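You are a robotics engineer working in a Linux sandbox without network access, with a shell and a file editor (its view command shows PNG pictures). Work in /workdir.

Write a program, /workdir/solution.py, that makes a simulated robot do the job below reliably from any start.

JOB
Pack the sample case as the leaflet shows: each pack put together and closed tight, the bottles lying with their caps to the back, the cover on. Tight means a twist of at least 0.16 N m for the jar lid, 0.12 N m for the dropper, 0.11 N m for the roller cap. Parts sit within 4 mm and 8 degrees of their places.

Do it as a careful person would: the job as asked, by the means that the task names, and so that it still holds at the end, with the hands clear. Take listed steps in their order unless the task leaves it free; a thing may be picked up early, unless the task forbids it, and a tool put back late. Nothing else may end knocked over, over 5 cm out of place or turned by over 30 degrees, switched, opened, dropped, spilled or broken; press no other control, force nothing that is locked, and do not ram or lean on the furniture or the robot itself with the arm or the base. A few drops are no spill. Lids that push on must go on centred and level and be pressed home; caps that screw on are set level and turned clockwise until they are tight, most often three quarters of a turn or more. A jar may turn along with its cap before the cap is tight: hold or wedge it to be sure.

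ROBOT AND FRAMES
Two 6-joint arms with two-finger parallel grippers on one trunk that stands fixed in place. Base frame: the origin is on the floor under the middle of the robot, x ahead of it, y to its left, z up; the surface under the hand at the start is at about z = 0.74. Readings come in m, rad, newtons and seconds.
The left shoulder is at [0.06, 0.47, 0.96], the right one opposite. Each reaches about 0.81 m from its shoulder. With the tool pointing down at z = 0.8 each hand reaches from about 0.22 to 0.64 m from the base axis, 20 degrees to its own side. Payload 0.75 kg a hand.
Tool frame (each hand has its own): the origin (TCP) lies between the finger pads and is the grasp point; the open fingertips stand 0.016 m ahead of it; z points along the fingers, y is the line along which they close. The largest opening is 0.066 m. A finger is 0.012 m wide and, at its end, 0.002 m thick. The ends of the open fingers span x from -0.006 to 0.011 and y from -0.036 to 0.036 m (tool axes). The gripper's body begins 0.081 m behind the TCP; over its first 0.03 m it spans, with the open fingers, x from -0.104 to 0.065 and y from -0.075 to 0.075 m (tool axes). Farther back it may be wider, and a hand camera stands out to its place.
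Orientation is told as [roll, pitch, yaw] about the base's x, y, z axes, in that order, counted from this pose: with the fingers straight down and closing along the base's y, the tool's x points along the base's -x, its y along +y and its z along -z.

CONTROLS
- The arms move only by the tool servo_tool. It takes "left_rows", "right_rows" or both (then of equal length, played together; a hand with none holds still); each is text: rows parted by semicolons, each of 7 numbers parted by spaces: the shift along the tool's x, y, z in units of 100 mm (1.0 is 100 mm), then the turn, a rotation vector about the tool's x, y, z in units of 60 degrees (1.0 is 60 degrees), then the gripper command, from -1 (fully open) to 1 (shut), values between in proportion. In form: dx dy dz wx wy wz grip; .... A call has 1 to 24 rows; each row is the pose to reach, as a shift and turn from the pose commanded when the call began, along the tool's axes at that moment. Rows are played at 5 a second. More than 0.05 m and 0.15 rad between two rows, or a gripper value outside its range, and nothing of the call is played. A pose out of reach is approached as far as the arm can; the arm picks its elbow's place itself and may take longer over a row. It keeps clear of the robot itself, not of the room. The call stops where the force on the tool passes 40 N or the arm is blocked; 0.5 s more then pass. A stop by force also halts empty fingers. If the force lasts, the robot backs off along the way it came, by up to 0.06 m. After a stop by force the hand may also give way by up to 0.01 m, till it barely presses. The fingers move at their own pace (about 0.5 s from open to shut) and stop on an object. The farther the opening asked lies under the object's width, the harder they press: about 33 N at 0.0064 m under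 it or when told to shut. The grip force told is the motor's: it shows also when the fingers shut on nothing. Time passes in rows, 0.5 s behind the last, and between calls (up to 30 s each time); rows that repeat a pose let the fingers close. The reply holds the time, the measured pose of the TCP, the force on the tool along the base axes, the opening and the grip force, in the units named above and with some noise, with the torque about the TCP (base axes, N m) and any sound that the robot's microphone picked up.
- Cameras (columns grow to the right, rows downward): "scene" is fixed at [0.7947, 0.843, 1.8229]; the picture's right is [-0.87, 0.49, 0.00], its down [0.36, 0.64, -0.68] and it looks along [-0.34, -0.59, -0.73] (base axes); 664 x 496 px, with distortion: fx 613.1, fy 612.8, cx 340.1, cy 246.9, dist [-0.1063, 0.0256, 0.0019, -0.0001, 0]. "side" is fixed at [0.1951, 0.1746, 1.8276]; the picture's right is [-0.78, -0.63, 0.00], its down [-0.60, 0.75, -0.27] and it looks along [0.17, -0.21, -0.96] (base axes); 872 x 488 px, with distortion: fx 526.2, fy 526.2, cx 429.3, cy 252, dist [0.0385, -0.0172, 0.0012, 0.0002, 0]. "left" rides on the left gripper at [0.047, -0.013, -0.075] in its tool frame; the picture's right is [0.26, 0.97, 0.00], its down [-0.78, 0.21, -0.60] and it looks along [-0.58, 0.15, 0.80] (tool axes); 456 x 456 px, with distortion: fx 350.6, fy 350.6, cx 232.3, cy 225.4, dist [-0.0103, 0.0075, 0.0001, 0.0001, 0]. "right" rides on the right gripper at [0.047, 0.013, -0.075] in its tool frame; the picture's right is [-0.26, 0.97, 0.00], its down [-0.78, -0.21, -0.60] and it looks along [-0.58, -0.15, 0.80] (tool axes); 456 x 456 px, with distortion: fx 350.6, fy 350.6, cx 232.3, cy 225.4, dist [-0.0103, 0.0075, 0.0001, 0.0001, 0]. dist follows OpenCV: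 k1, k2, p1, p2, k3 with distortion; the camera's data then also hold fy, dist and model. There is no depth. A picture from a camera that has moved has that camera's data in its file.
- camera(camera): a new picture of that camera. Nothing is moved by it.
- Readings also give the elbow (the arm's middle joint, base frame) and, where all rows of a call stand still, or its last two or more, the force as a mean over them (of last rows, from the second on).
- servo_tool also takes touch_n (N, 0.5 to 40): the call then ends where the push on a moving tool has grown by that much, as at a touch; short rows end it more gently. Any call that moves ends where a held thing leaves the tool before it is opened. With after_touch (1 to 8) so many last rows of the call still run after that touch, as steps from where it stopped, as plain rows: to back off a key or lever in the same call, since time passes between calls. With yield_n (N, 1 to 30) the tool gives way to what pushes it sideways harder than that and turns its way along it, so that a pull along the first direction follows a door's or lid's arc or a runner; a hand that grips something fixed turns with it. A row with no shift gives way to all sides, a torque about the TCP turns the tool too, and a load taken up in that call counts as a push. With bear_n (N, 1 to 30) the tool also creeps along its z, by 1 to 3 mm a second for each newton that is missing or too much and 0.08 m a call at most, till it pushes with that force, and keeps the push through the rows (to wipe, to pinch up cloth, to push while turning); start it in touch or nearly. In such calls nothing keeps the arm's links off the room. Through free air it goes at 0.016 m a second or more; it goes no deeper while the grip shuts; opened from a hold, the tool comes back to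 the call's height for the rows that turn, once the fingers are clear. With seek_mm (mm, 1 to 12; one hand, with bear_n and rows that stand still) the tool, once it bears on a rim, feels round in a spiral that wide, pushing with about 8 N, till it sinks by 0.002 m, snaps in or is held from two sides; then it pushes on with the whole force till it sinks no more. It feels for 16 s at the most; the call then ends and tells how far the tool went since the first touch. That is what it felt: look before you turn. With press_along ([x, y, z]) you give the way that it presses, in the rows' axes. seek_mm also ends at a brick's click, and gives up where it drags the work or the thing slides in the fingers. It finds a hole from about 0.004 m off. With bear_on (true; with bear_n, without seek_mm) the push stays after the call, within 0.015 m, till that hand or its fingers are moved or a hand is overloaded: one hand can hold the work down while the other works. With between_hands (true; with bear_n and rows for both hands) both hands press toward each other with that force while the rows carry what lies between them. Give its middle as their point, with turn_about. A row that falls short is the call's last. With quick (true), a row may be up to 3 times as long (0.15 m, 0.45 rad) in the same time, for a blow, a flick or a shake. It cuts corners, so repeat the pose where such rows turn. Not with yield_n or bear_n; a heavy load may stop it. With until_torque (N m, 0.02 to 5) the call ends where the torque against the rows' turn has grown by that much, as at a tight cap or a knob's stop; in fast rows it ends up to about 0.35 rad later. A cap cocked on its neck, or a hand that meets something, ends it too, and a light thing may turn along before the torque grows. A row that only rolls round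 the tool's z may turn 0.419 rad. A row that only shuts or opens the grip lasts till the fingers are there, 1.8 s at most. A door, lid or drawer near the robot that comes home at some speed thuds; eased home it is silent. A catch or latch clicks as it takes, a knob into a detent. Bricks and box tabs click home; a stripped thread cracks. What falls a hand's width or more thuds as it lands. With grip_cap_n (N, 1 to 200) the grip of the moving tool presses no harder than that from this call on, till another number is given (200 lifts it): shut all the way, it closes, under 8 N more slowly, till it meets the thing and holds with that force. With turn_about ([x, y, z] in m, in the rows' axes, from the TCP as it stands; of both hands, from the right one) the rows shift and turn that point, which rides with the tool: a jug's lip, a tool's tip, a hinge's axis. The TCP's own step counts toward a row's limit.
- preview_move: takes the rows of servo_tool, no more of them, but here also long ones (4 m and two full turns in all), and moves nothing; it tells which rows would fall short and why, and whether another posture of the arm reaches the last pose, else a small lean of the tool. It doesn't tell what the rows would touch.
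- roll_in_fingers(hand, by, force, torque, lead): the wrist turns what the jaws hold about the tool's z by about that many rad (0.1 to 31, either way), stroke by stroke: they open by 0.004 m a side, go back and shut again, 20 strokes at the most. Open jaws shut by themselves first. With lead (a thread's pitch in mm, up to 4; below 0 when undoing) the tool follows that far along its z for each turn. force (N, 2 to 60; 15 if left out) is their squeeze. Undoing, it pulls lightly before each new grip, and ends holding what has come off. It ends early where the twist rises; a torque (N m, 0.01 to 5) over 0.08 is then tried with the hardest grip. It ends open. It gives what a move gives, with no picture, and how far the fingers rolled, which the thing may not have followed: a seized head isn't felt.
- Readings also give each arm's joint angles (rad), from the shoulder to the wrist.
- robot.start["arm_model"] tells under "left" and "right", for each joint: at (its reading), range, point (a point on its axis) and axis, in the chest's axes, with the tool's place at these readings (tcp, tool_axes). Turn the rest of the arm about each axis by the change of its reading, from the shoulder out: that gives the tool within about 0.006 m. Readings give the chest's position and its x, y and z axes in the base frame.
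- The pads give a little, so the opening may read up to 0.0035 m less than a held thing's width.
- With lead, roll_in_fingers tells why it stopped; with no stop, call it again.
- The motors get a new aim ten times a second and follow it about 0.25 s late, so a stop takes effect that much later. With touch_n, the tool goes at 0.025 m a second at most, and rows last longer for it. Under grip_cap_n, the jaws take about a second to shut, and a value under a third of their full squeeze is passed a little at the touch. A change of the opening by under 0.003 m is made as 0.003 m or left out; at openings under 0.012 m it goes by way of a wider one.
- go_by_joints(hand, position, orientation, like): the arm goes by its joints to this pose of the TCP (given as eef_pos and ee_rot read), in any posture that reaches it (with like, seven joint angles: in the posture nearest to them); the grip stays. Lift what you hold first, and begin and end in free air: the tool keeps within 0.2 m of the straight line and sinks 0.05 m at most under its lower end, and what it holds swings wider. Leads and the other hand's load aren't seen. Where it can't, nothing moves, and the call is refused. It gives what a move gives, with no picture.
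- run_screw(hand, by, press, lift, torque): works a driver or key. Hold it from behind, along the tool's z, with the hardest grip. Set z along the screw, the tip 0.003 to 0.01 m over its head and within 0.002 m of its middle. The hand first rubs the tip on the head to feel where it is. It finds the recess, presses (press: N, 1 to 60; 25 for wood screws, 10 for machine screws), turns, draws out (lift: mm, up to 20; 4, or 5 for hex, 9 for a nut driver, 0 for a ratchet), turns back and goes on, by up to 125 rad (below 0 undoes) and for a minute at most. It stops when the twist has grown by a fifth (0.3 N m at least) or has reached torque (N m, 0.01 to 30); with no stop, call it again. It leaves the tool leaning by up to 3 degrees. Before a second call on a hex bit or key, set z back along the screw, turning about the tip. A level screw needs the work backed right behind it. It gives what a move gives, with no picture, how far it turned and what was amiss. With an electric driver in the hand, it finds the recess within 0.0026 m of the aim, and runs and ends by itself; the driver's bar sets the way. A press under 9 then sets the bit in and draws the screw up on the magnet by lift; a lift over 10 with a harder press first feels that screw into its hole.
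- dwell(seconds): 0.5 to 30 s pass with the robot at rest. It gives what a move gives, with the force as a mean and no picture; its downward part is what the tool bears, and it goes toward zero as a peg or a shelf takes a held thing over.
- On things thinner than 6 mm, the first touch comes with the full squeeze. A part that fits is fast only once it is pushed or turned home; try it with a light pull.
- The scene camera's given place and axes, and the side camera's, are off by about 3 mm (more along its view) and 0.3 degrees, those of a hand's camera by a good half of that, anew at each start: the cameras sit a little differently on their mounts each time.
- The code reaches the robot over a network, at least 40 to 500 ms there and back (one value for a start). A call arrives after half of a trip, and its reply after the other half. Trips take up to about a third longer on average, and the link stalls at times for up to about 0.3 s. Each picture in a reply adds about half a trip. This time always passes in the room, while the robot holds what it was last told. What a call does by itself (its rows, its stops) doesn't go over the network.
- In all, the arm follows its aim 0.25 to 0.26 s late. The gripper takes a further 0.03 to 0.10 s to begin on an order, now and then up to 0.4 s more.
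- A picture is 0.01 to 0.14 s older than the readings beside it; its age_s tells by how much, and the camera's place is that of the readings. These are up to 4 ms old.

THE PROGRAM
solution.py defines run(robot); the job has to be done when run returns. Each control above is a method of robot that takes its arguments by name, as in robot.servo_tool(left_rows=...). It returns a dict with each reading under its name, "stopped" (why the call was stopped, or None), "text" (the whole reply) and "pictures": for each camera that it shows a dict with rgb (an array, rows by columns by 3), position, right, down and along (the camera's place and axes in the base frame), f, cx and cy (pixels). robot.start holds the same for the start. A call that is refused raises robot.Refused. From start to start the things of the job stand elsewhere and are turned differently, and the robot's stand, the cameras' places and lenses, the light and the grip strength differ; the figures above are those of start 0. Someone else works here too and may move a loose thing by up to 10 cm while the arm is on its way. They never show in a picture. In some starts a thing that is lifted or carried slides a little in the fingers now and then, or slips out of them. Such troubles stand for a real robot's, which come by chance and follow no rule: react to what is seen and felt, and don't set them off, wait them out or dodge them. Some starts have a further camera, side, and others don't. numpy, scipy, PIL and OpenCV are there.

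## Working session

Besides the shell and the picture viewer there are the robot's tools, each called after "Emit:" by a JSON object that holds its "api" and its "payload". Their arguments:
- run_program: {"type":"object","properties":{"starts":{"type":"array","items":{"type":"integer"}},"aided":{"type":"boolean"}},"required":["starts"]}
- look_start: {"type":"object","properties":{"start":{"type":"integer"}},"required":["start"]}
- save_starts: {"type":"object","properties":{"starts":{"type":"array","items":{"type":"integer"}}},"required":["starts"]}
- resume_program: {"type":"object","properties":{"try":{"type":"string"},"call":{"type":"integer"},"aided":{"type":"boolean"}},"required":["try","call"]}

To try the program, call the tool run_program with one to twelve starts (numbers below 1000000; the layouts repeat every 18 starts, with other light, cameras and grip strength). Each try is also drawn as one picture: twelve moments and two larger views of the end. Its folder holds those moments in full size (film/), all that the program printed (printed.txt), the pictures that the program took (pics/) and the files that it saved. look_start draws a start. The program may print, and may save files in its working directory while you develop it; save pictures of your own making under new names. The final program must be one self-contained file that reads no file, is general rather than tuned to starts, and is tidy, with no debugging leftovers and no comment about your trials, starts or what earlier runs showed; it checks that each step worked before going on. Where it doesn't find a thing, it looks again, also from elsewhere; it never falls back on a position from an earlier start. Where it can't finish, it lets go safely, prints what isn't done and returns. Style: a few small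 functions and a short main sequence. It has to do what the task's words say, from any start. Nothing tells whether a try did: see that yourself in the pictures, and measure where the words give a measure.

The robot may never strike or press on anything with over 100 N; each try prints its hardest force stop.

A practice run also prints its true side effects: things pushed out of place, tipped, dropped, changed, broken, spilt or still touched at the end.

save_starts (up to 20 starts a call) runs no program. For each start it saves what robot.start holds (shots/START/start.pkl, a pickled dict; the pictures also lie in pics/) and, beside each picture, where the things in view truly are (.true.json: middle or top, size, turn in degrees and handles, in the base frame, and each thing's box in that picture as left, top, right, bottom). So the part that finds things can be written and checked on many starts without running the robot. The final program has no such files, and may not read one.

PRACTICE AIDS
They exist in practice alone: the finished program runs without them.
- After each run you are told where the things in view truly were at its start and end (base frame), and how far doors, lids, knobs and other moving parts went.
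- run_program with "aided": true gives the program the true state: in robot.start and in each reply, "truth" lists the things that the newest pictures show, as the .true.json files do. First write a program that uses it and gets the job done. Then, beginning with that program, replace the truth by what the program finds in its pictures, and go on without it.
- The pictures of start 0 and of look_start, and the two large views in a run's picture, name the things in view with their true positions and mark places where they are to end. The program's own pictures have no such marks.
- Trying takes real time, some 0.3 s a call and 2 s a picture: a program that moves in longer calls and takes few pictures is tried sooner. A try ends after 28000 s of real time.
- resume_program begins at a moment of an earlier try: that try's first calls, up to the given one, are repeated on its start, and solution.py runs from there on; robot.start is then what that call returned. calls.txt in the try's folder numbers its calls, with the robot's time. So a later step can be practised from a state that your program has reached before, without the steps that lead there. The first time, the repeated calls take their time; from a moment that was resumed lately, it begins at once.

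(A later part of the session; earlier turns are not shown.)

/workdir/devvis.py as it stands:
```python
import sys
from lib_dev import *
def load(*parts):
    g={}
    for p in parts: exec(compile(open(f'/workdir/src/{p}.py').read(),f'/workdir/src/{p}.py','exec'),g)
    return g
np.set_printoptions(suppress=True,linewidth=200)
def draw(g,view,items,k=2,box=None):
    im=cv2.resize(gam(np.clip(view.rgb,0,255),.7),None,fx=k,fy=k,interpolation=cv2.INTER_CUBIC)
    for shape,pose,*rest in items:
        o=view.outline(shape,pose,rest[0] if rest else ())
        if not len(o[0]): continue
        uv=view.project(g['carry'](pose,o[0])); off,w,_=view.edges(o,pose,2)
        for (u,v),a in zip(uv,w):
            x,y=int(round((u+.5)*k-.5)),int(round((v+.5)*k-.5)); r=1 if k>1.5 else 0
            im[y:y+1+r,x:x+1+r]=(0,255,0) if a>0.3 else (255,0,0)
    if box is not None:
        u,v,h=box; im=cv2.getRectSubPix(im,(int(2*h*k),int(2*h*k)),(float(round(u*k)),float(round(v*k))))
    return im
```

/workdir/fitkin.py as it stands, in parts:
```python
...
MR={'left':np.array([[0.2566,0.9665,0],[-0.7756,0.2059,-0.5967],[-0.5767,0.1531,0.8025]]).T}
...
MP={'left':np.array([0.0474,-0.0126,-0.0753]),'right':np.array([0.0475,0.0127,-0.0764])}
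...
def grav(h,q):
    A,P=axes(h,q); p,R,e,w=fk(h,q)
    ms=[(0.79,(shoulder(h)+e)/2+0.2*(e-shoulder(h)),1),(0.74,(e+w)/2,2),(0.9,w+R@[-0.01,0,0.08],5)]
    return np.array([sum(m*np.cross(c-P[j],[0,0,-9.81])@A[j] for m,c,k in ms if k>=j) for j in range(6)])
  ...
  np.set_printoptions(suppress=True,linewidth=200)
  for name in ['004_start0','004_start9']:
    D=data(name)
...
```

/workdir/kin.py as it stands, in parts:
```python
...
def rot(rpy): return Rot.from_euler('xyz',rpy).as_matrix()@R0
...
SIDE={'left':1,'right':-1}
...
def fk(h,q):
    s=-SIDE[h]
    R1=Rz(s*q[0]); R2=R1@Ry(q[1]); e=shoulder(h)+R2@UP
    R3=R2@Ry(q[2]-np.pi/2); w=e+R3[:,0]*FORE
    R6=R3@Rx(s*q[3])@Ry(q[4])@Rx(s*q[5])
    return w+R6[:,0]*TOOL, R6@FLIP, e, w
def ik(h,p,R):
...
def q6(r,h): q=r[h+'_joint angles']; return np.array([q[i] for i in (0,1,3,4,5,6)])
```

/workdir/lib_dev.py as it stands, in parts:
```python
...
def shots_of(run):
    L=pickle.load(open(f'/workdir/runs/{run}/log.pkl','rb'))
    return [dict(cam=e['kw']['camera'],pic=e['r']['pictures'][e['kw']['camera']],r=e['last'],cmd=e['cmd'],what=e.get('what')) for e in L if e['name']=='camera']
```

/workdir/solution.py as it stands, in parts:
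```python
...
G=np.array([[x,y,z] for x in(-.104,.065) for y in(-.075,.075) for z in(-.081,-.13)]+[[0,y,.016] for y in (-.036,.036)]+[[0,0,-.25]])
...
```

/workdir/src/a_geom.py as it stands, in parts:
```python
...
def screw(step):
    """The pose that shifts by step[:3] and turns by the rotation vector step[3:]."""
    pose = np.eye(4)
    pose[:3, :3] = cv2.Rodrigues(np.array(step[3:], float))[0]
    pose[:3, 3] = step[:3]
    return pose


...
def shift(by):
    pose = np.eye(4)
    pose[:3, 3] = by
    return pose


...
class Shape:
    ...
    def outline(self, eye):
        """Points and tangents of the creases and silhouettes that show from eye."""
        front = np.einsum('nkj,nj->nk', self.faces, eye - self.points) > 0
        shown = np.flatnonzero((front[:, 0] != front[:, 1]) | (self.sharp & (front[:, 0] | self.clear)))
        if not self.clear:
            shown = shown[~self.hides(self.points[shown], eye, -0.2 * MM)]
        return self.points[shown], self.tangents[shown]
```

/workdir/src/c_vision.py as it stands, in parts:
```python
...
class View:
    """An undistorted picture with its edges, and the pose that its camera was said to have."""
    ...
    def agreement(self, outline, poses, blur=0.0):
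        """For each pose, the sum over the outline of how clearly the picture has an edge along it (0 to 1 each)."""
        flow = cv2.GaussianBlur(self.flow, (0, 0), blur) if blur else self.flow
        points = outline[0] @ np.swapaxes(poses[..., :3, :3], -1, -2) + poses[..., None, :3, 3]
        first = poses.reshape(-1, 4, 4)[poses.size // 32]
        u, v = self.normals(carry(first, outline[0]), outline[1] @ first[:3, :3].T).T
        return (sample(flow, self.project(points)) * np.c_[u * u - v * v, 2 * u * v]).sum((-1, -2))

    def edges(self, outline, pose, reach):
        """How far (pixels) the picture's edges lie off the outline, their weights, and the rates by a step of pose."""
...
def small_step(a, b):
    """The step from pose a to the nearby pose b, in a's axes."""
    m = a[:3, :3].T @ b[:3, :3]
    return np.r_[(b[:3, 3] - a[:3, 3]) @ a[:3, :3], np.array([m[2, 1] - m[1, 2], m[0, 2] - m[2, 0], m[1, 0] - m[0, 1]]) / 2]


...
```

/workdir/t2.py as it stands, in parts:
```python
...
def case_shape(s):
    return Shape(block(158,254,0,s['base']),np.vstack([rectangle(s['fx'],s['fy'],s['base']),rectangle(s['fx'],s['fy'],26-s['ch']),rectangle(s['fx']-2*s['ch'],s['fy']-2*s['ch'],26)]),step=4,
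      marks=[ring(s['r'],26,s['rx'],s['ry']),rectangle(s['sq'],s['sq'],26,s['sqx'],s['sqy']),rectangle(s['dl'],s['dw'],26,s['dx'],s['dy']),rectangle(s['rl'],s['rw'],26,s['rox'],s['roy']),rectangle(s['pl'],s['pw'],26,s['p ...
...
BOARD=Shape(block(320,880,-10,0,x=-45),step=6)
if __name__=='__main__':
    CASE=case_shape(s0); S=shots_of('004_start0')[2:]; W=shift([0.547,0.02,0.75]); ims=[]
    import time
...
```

View /workdir/view/a.png

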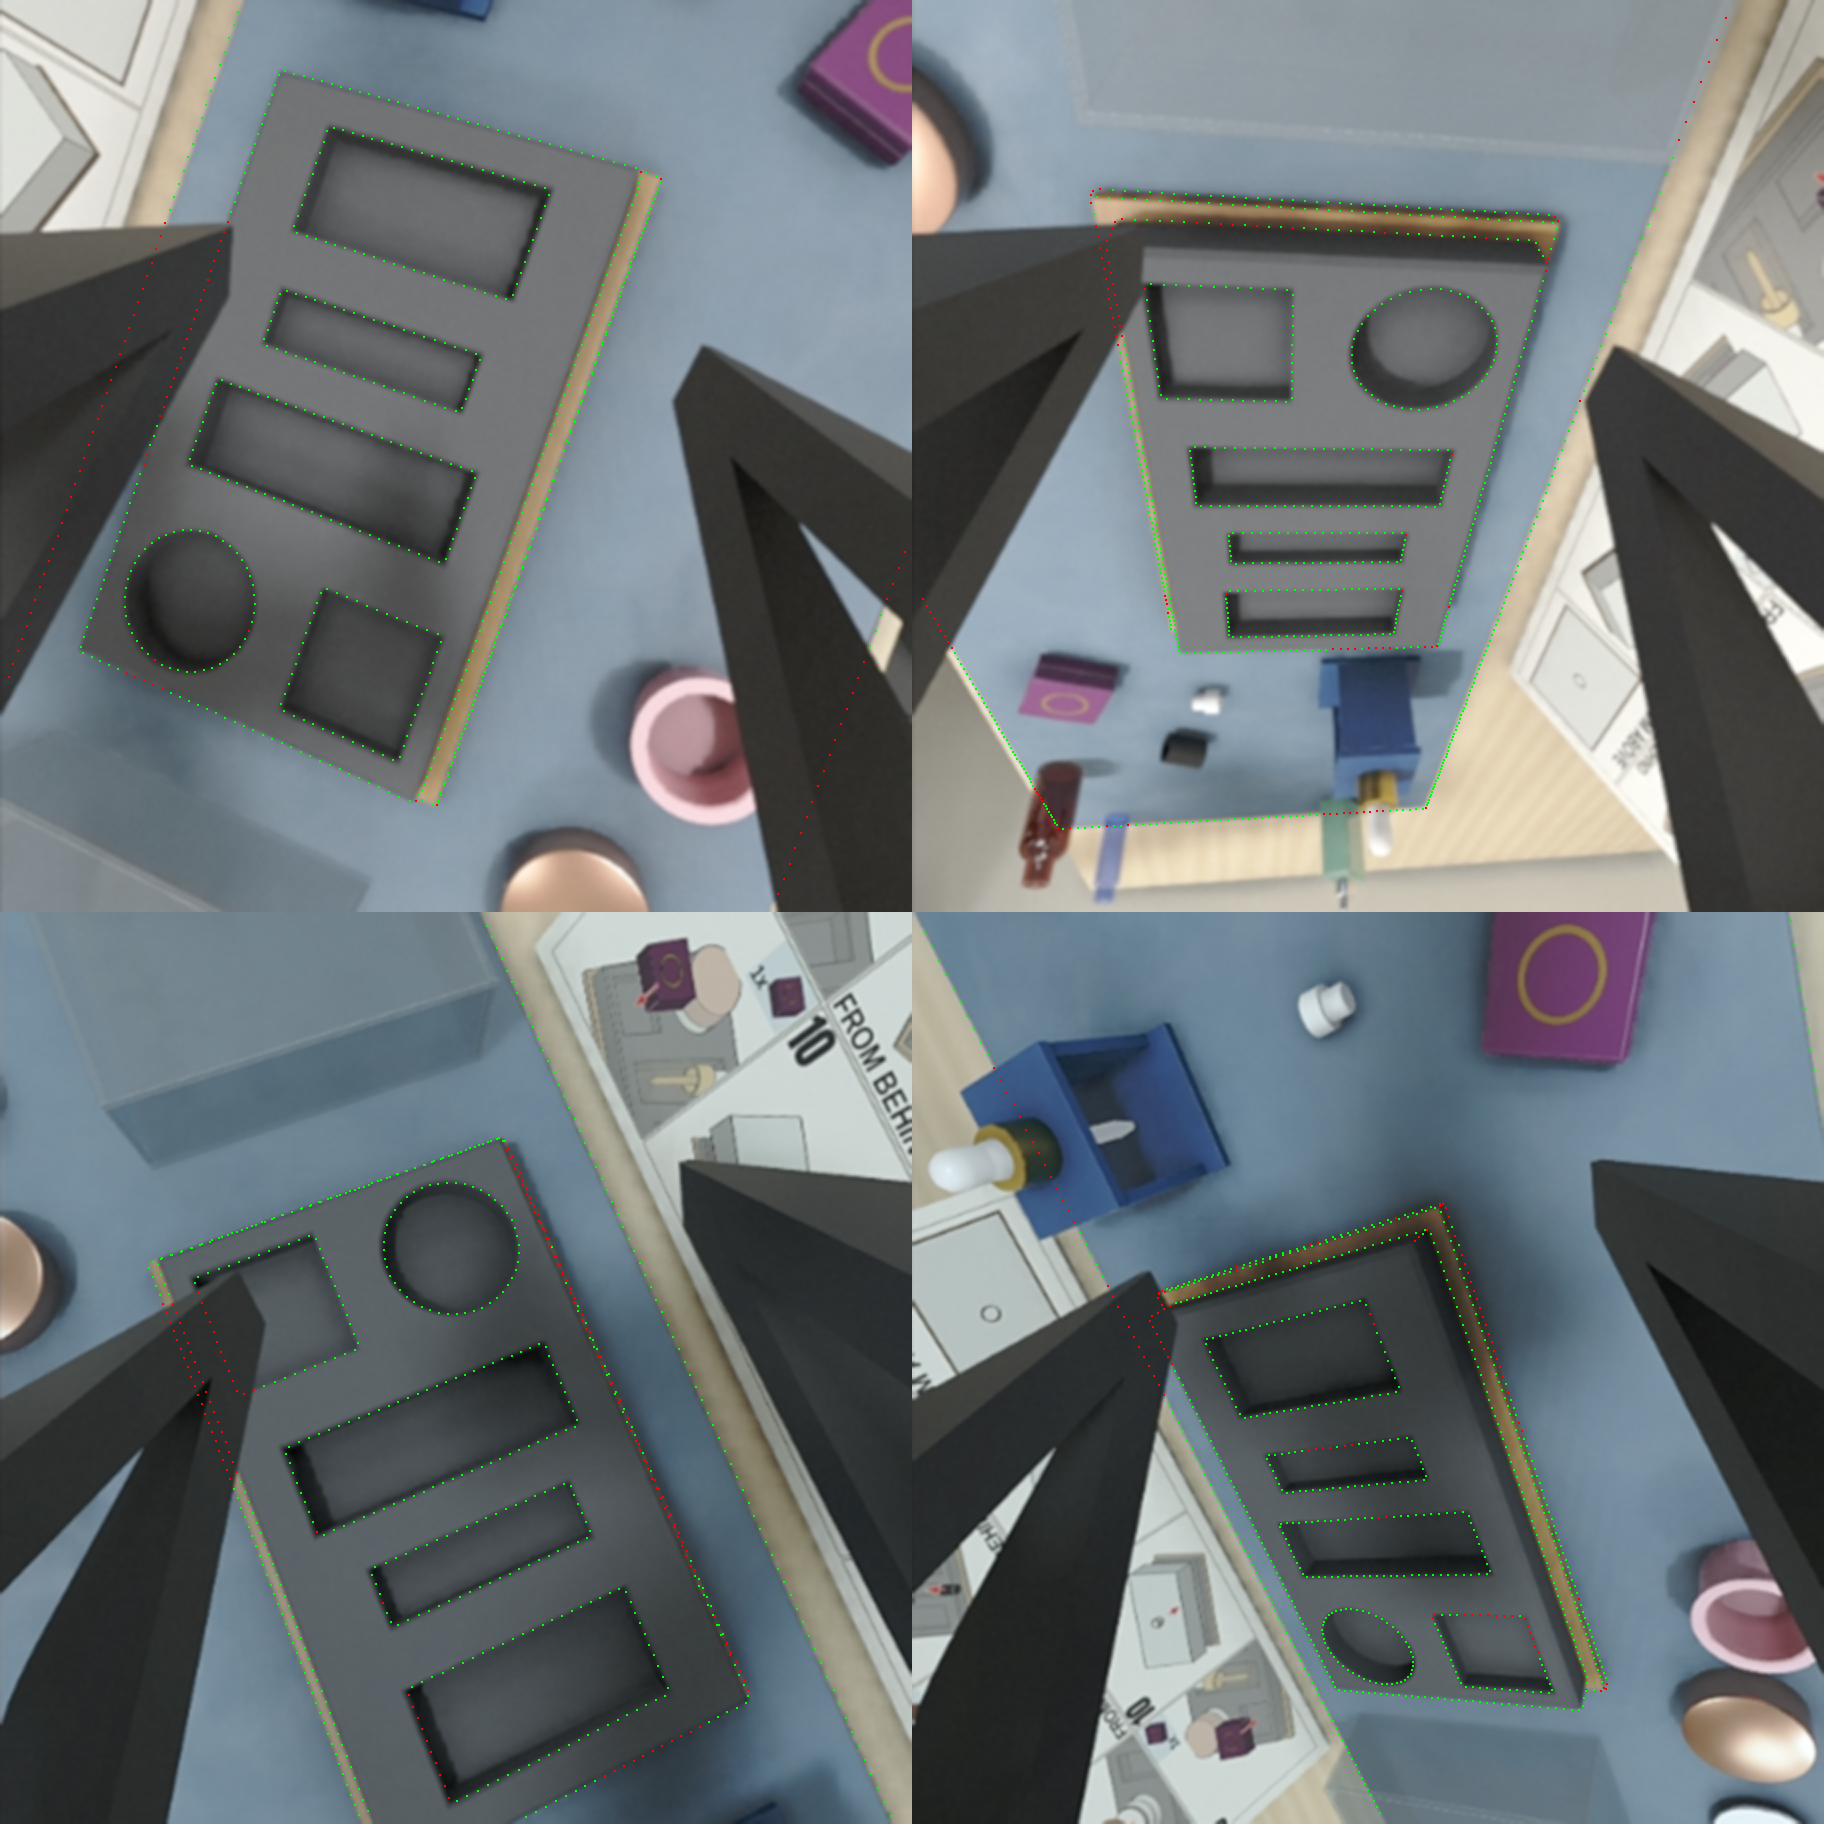

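```bash
cd /workdir; cat >> devvis.py <<'E'
from scipy.spatial import cKDTree
def shape_rates(build,s,keys):
    base=build(s); D={}
    for k in keys:
        s2=dict(s); s2[k]+=1e-2; b=build(s2)
        d,i=cKDTree(b.points).query(base.points); dd=(b.points[i]-base.points)/1e-2; dd[d>5e-5]=0; D[k]=dd
    return base,np.stack([D[k] for k in keys],-1),cKDTree(base.points)
E
cat > t3.py <<'E'
from t2 import *
S=[s for n in ('004_start0','004_start9') for s in [dict(s,run=n) for s in shots_of(n)[2:]]]
s=dict(s0); keys=list(s); CASE=case_shape(s)
V=[]
for a in S:
    v=View(a['pic']); W=shift([0.547 if a['run'][-1]=='0' else 0.447,0.02,0.75]); T=inv(v.pose)@W; v.blockers=[('case',CASE,T,0)]
    o=v.outline(CASE,T,('case',)); G=np.array([[0,0,0,i,j,0] for i in np.arange(-.06,.061,.006) for j in np.arange(-.06,.061,.006)])
    x0=G[v.agreement(o,np.array([inv(screw(x))@T for x in G]),1.5).argmax()]
    f=fit([Sight(v,CASE,('case',)),Sight(v,BOARD)],lambda x:[inv(screw(x))@T]*2,[.01]*3+[.05]*3,(8,8,6,4,3,2,2,2),x0)
    a['T']=inv(screw(f.x))@T; a['W']=W; a['told']=v.told; a['q']=f.match[0]/f.count[0]; v.flow=v.rgb=None; V.append(v)
print(np.sort([a['q'] for a in S]).round(2)[:20])
for it in range(5):
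    CASE,D,tree=shape_rates(case_shape,s,keys); H=np.eye(len(keys))*0.1; gg=np.zeros(len(keys))
    for a,v in zip(S,V):
        T=a['T']; v.blockers=[('case',CASE,T,0)]
        f=fit([Sight(v,CASE,('case',)),Sight(v,BOARD)],lambda x:[T@screw(x)]*2,[.1]*6,(2,1.5,1.5)); a['T']=T=T@screw(f.x); a['info']=f.information
        if a['q']<0.4: continue
        o=v.outline(CASE,T,('case',)); r,w,J=v.edges(o,T,1.5); Js=np.einsum('nj,njk->nk',J[:,:3],D[tree.query(o[0])[1]])
        B=J.T@(Js*w[:,None]); H+=Js.T@(Js*w[:,None])-B.T@np.linalg.solve(f.information,B); gg+=Js.T@(w*r)
    d=np.linalg.solve(H,gg)
    for k,x in zip(keys,d): s[k]+=x
print({k:round(float(v),2) for k,v in s.items()})
pickle.dump([{k:v for k,v in a.items() if k!='pic'} for a in S],open('casefits.pkl','wb'))
E
time python3 t3.py
cat > t4.py <<'E'
from t2 import *
from fitkin import fk,ik,grav,MR,MP,least_squares,rot
S=pickle.load(open('casefits.pkl','rb'))
def P(p,R): T=np.eye(4); T[:3,:3]=R; T[:3,3]=p; return T
def FK(h,q): return P(*fk(h,q)[:2])
for run in ('004_start0','004_start9'):
  for h in SIDE:
    A=[a for a in S if a['run']==run and a['cam']==h and a['q']>0.45]; M=P(MP[h],MR[h])
    for a in A:
        a['qq']=q=q6(a['r'],h); a['qc']=min(ik(h,*a['cmd'][h]),key=lambda b:np.abs(b-q).sum()); a['g']=grav(h,q)
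        a['cam_']=inv(FK(h,q))@a['told']@inv(M); a['joint_']=np.eye(4); a['eef_']=inv(FK(h,q))@P(a['r'][h+'_eef_pos'],rot(a['r'][h+'_ee_rot']))
        a['L']=np.linalg.cholesky(inv(inv(a['info'])*0.3+np.diag([.0003]*3+[.001]*3)**2)).T
    for src,mode in (('cam_',''),('joint_',''),('eef_',''),('cam_','flex'),('cam_','flex sign'),('cam_','flex dir'),('cam_','base'),('cam_','flex base scale')):
        def res(x,full=False):
            r=[]
            for a in A:
                dq=x[:6].copy(); q=a['qq']
                if 'flex' in mode: dq+=x[12:18]*a['g']
                if 'sign' in mode: dq+=x[18:24]*np.tanh(a['g']/0.05)
                if 'dir' in mode: dq+=x[18:24]*np.tanh((a['qc']-q)/0.003)
                if 'scale' in mode: dq+=x[18:24]*q
                C=FK(h,q+dq)@a[src]@M@screw(x[6:12])
                if 'base' in mode: C=screw(x[24:30])@C
                e=small_step(a['T'],inv(C)@a['W']); r.append(e if full else a['L']@e)
            return np.array(r) if full else np.r_[np.ravel(r),x*20]
        s=least_squares(res,np.zeros(30),loss='soft_l1'); r=res(s.x,True); x=s.x
        print(run[-1],h,len(A),src,mode.ljust(15),'cost %.0f'%s.cost,(1.48*np.median(abs(r),0)*1000).round(2),'off',(x[:6]/DEG).round(2),'m',(x[6:12]*1000).round(1),*([(x[12:]*1000).round(1)] if mode else []))
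E
python3 t4.py
```

```text
[0.38 0.45 0.48 0.49 0.5  0.51 0.51 0.52 0.53 0.53 0.53 0.53 0.54 0.54 0.54 0.54 0.55 0.55 0.55 0.55]
{'base': 5.95, 'fx': 143.78, 'fy': 239.75, 'ch': 1.22, 'r': 27.23, 'rx': 33.67, 'ry': 84.01, 'sq': 48.54, 'sqx': -38.42, 'sqy': 83.91, 'dl': 108.02, 'dw': 35.46, 'dx': -0.37, 'dy': 17.97, 'rl': 82.55, 'rw': 22.79, 'rox': -0.33, 'roy': -29.01, 'pl': 90.02, 'pw': 42.4, 'px': -0.37, 'py': -82.96}
0 left 45 cam_                 cost 139 [0.17 0.21 0.26 0.95 2.29 0.96] off [-0.19 -0.16  0.04  0.42 -0.09 -0.29] m [ 0.5 -0.2  1.7 -3.4 -4.7  7. ]
0 left 45 joint_                 cost 199 [0.35 0.39 0.4  1.68 1.97 1.07] off [-0.13 -0.16  0.11  0.5  -0.12 -0.36] m [ 0.4  0.3  1.4 -4.4 -3.9  4.9]
0 left 45 eef_                 cost 156 [0.21 0.28 0.25 1.62 2.19 1.15] off [-0.13 -0.16  0.09  0.5  -0.1   0.2 ] m [  1.    0.    1.6  -3.9 -10.1  13.3]
0 left 45 cam_ flex            cost 135 [0.18 0.21 0.23 1.05 2.27 0.77] off [-0.18 -0.17  0.12  0.41 -0.13 -0.29] m [ 0.5 -0.1  1.5 -3.4 -4.7  6.8] [ -0.    0.1  -0.3  -1.4   1.  -19.3   0.    0.    0.    0.    0.    0.    0.    0.    0.    0.    0.    0. ]
0 left 45 cam_ flex sign       cost 135 [0.2  0.2  0.24 1.05 2.32 0.81] off [-0.18 -0.08  0.07  0.41 -0.13 -0.34] m [ 0.4 -0.1  1.5 -3.4 -4.1  6. ] [ 0.   0.1 -0.4 -1.2  0.4  0.8  0.  -1.5  1.2 -0.1  0.3 -1.2  0.   0.   0.   0.   0.   0. ]
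0 left 45 cam_ flex dir        cost 134 [0.22 0.19 0.26 1.13 2.22 0.81] off [-0.19 -0.24  0.12  0.41 -0.12 -0.24] m [ 0.5 -0.1  1.6 -3.4 -5.1  7.5] [ -0.    0.1  -0.3  -1.8   0.8 -18.    0.1  -1.    0.1  -0.1  -0.1  -0.1   0.    0.    0.    0.    0.    0. ]
0 left 45 cam_ base            cost 132 [0.2  0.19 0.26 1.24 1.61 0.9 ] off [-0.09  0.01 -0.    0.44 -0.08 -0.03] m [ 0.5  0.1  1.2 -3.2 -6.8  8.6] [-0.   0.  -0.   0.   0.   0.  -0.   0.   0.   0.  -0.   0.   3.6 -0.2 -0.5 -1.  -3.1 -0.1]
0 left 45 cam_ flex base scale cost 128 [0.17 0.17 0.23 1.05 1.68 0.72] off [-0.11 -0.25  0.11  0.44 -0.11  0.04] m [ 0.6 -0.   1.7 -3.3 -7.7  9.6] [ -0.    0.7  -0.7   3.3   1.4 -11.6   0.8  -2.2   0.9   1.8   0.3  -0.1   3.8  -0.2  -0.   -1.1  -3.3   0.1]
0 right 45 cam_                 cost 135 [0.33 0.44 0.46 0.7  2.81 0.68] off [-0.09  0.21 -0.43 -0.39  0.82  0.08] m [  0.4  -1.9  -2.5  -3.4   4.4 -10.4]
0 right 45 joint_                 cost 195 [0.63 0.42 0.52 1.35 2.63 1.19] off [-0.03  0.19 -0.39 -0.39  0.91 -0.24] m [ 0.6 -1.6 -2.8 -4.4  0.7 -4.8]
0 right 45 eef_                 cost 129 [0.34 0.45 0.39 0.8  2.13 0.94] off [-0.03  0.2  -0.38 -0.39  0.88 -0.62] m [ 0.9 -1.7 -2.7 -3.2 -2.9 -0.3]
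0 right 45 cam_ flex            cost 120 [0.31 0.38 0.54 1.07 2.23 0.64] off [-0.09  0.55 -0.44 -0.39  0.8  -0.2 ] m [ 0.6 -1.8 -3.2 -4.   1.3 -6.6] [ 0.  -0.4 -0.4 -3.9 -0.4 -8.6  0.   0.   0.   0.   0.   0.   0.   0.   0.   0.   0.   0. ]
0 right 45 cam_ flex sign       cost 119 [0.32 0.36 0.54 1.12 2.12 0.68] off [-0.09  0.28 -0.21 -0.39  0.81 -0.37] m [ 0.8 -1.8 -3.2 -4.  -0.5 -4.1] [  0.   -0.4  -0.5  -6.   -1.1 -13.3  -0.    4.8  -3.6   0.5   0.2   0.3   0.    0.    0.    0.    0.    0. ]
0 right 45 cam_ flex dir        cost 116 [0.29 0.29 0.53 1.11 2.16 0.7 ] off [-0.09  0.34 -0.55 -0.39  0.8  -0.05] m [ 0.5 -1.8 -3.4 -3.9  2.8 -8.6] [-0.  -0.5  0.1 -4.4 -0.5 -7.5 -0.3 -4.6  0.1 -0.3 -0.1  0.   0.   0.   0.   0.   0.   0. ]
0 right 45 cam_ base            cost 79 [0.19 0.2  0.4  0.82 1.61 0.59] off [-0.02  0.25 -0.13 -0.35  0.81 -0.75] m [ 1.5 -1.4 -4.1 -3.4 -5.6  4.9] [ 0.   0.  -0.  -0.  -0.  -0.  -0.   0.   0.  -0.  -0.  -0.   6.5  1.8 -1.2  2.4 -4.9  2.8]
0 right 45 cam_ flex base scale cost 73 [0.17 0.2  0.35 0.67 1.5  0.62] off [-0.02  0.2  -0.89 -0.35  0.86 -0.51] m [ 1.3 -1.4 -4.2 -3.6 -3.1  1.7] [-0.   0.   2.8  4.5 -4.   0.8 -0.1  1.9  2.   2.8  0.2 -0.   6.6  1.8 -1.4  2.4 -5.   2.8]
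9 left 44 cam_                 cost 142 [0.23 0.22 0.29 1.15 2.14 0.78] off [ 0.76  0.09 -0.21 -1.49 -0.3  -0.97] m [ 0.2  1.1  1.5 -4.1 -3.9  4.6]
9 left 44 joint_                 cost 233 [0.59 0.35 0.6  1.72 2.81 1.26] off [ 0.77  0.05 -0.17 -1.48 -0.28 -0.62] m [ 0.5  1.5  1.5 -5.3 -7.   8.1]
9 left 44 eef_                 cost 166 [0.27 0.34 0.36 1.08 2.49 1.2 ] off [ 0.77  0.05 -0.14 -1.48 -0.31 -0.95] m [ 0.1  1.3  1.6 -4.5 -3.8  4.4]
9 left 44 cam_ flex            cost 136 [0.28 0.22 0.29 1.33 1.77 0.56] off [ 0.76  0.   -0.47 -1.49 -0.3  -0.78] m [ 0.3  1.   1.8 -3.9 -5.9  7. ] [ -0.    0.1   1.4   2.2  -0.3 -14.8   0.    0.    0.    0.    0.    0.    0.    0.    0.    0.    0.    0. ]
9 left 44 cam_ flex sign       cost 135 [0.31 0.21 0.3  1.33 1.88 0.54] off [ 0.76 -0.   -0.22 -1.49 -0.3  -0.71] m [ 0.4  1.   1.8 -3.9 -6.6  8. ] [-0.   0.1  1.3  1.5  0.7 -3.5  0.  -0.  -3.9  0.2 -0.2 -0.6  0.   0.   0.   0.   0.   0. ]
9 left 44 cam_ flex dir        cost 131 [0.23 0.22 0.27 1.4  1.89 0.59] off [ 0.76  0.26 -0.58 -1.48 -0.3  -1.01] m [ 0.1  1.1  1.7 -3.9 -3.4  4. ] [  0.    0.    1.9   1.9  -2.3 -15.5  -0.    4.3   0.1  -0.1  -0.5   0.1   0.    0.    0.    0.    0.    0. ]
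9 left 44 cam_ base            cost 130 [0.23 0.14 0.3  0.72 1.58 0.63] off [ 0.37  0.04 -0.31 -1.51 -0.26 -1.01] m [ 0.4  1.1  1.8 -4.1 -4.3  6.3] [ 0.   0.   0.   0.  -0.  -0.   0.  -0.   0.   0.   0.  -0.  -4.9  0.4 -0.2  0.7  1.6 -4.2]
9 left 44 cam_ flex base scale cost 127 [0.2  0.12 0.28 0.75 1.41 0.51] off [ 0.38  0.12 -0.6  -1.5  -0.24 -0.84] m [ 0.5  1.   1.9 -4.1 -6.1  8.6] [ -0.    0.    1.4   3.   -2.5 -16.   -0.3  -0.7   0.    1.3  -0.8  -0.2  -4.6   0.1   0.5   0.3   1.1  -4.4]
9 right 45 cam_                 cost 213 [0.3  0.4  0.44 1.66 3.34 1.07] off [-0.6   0.02 -0.25  0.71  1.25  2.66] m [ -1.9  -0.4  -2.4   1.2  25.2 -35.3]
9 right 45 joint_                 cost 271 [0.44 0.57 0.64 1.44 3.57 1.23] off [-0.52  0.   -0.29  0.71  1.3   0.1 ] m [ 0.3 -0.5 -2.1 -0.  -1.6  1. ]
9 right 45 eef_                 cost 223 [0.32 0.43 0.4  1.65 3.77 1.51] off [-0.52 -0.01 -0.29  0.68  1.29  0.93] m [ -0.3  -0.6  -1.8   1.1   7.4 -11.3]
9 right 45 cam_ flex            cost 197 [0.28 0.32 0.36 1.84 3.12 1.15] off [-0.6   0.26  0.06  0.72  1.27  1.58] m [ -1.   -0.4  -2.6   0.9  13.9 -20.2] [-0.  -0.4 -1.8 -0.8  2.7 -1.7  0.   0.   0.   0.   0.   0.   0.   0.   0.   0.   0.   0. ]
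9 right 45 cam_ flex sign       cost 196 [0.28 0.32 0.36 1.67 3.23 1.08] off [-0.6   0.14  0.04  0.72  1.27  1.71] m [ -1.1  -0.4  -2.7   0.8  15.2 -22.1] [ 0.  -0.4 -1.9 -0.4  4.3 -7.2  0.   2.4  0.7 -0.1 -0.4  0.3  0.   0.   0.   0.   0.   0. ]
9 right 45 cam_ flex dir        cost 196 [0.27 0.32 0.33 1.86 2.98 1.13] off [-0.6   0.36  0.05  0.72  1.27  1.47] m [ -0.9  -0.4  -2.7   0.9  12.8 -18.7] [-0.  -0.4 -1.8 -1.4  2.2  0.1 -0.1  1.2 -0.1 -0.3 -0.1  0.   0.   0.   0.   0.   0.   0. ]
9 right 45 cam_ base            cost 121 [0.12 0.23 0.37 0.69 1.76 0.82] off [-0.17 -0.07 -0.03  0.72  1.28  1.4 ] m [ -0.   -0.2  -3.6   0.9   9.6 -11.1] [-0.  -0.   0.  -0.   0.  -0.   0.   0.  -0.   0.  -0.  -0.   5.6 -0.5 -1.   1.  -0.9 -0.3]
9 right 45 cam_ flex base scale cost 114 [0.13 0.18 0.29 0.79 1.66 0.65] off [-0.18  0.09  0.49  0.73  1.36  1.06] m [ 0.3 -0.4 -3.2  0.9  5.9 -6.2] [ 0.   0.3 -2.2  8.  -0.2 -2.2 -0.3 -2.6 -1.   2.9 -1.4 -0.1  7.2  1.6  0.7  3.4 -3.   0.3]
real	0m16.188s
user	0m16.308s
sys	0m0.646s
```

```bash
cd /workdir; ls -la; wc -l src/*.py *.py
```

```text
total 1008
drwxr-xr-x  9 agent agent   4096 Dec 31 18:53 .
drwxr-xr-x 22 root  root    4096 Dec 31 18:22 ..
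drwxr-xr-x  2 agent agent   4096 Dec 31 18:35 __pycache__
-rw-r--r--  1 agent agent 935066 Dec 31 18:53 casefits.pkl
-rw-r--r--  1 agent agent   2122 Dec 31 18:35 devrob.py
-rw-r--r--  1 agent agent   1224 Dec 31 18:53 devvis.py
-rw-r--r--  1 agent agent   2885 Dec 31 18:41 fitkin.py
-rw-r--r--  1 agent agent   1637 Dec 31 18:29 kin.py
-rw-r--r--  1 agent agent   1285 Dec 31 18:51 lib_dev.py
drwxr-xr-x  2 agent agent   4096 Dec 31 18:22 pics
-rw-r--r--  1 agent agent   1468 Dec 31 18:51 rect.py
drwxr-xr-x  7 agent agent   4096 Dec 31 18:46 runs
-rw-r--r--  1 agent agent   4496 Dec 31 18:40 sfm.py
drwxr-xr-x 20 agent agent   4096 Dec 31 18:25 shots
-rw-r--r--  1 agent agent   2247 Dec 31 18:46 solution.py
drwxr-xr-x  2 agent agent   4096 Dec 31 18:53 src
drwxr-xr-x  3 agent agent   4096 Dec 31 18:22 start0
-rw-r--r--  1 agent agent   1116 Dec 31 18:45 t1.py
-rw-r--r--  1 agent agent   1430 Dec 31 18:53 t2.py
-rw-r--r--  1 agent agent   1600 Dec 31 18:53 t3.py
-rw-r--r--  1 agent agent   1793 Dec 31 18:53 t4.py
drwxr-xr-x  2 agent agent   4096 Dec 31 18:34 view
  143 src/a_geom.py
  124 src/c_vision.py
   36 devrob.py
   26 devvis.py
   50 fitkin.py
   34 kin.py
   21 lib_dev.py
   23 rect.py
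   74 sfm.py
   37 solution.py
   19 t1.py
   18 t2.py
   23 t3.py
   27 t4.py
  655 total
```

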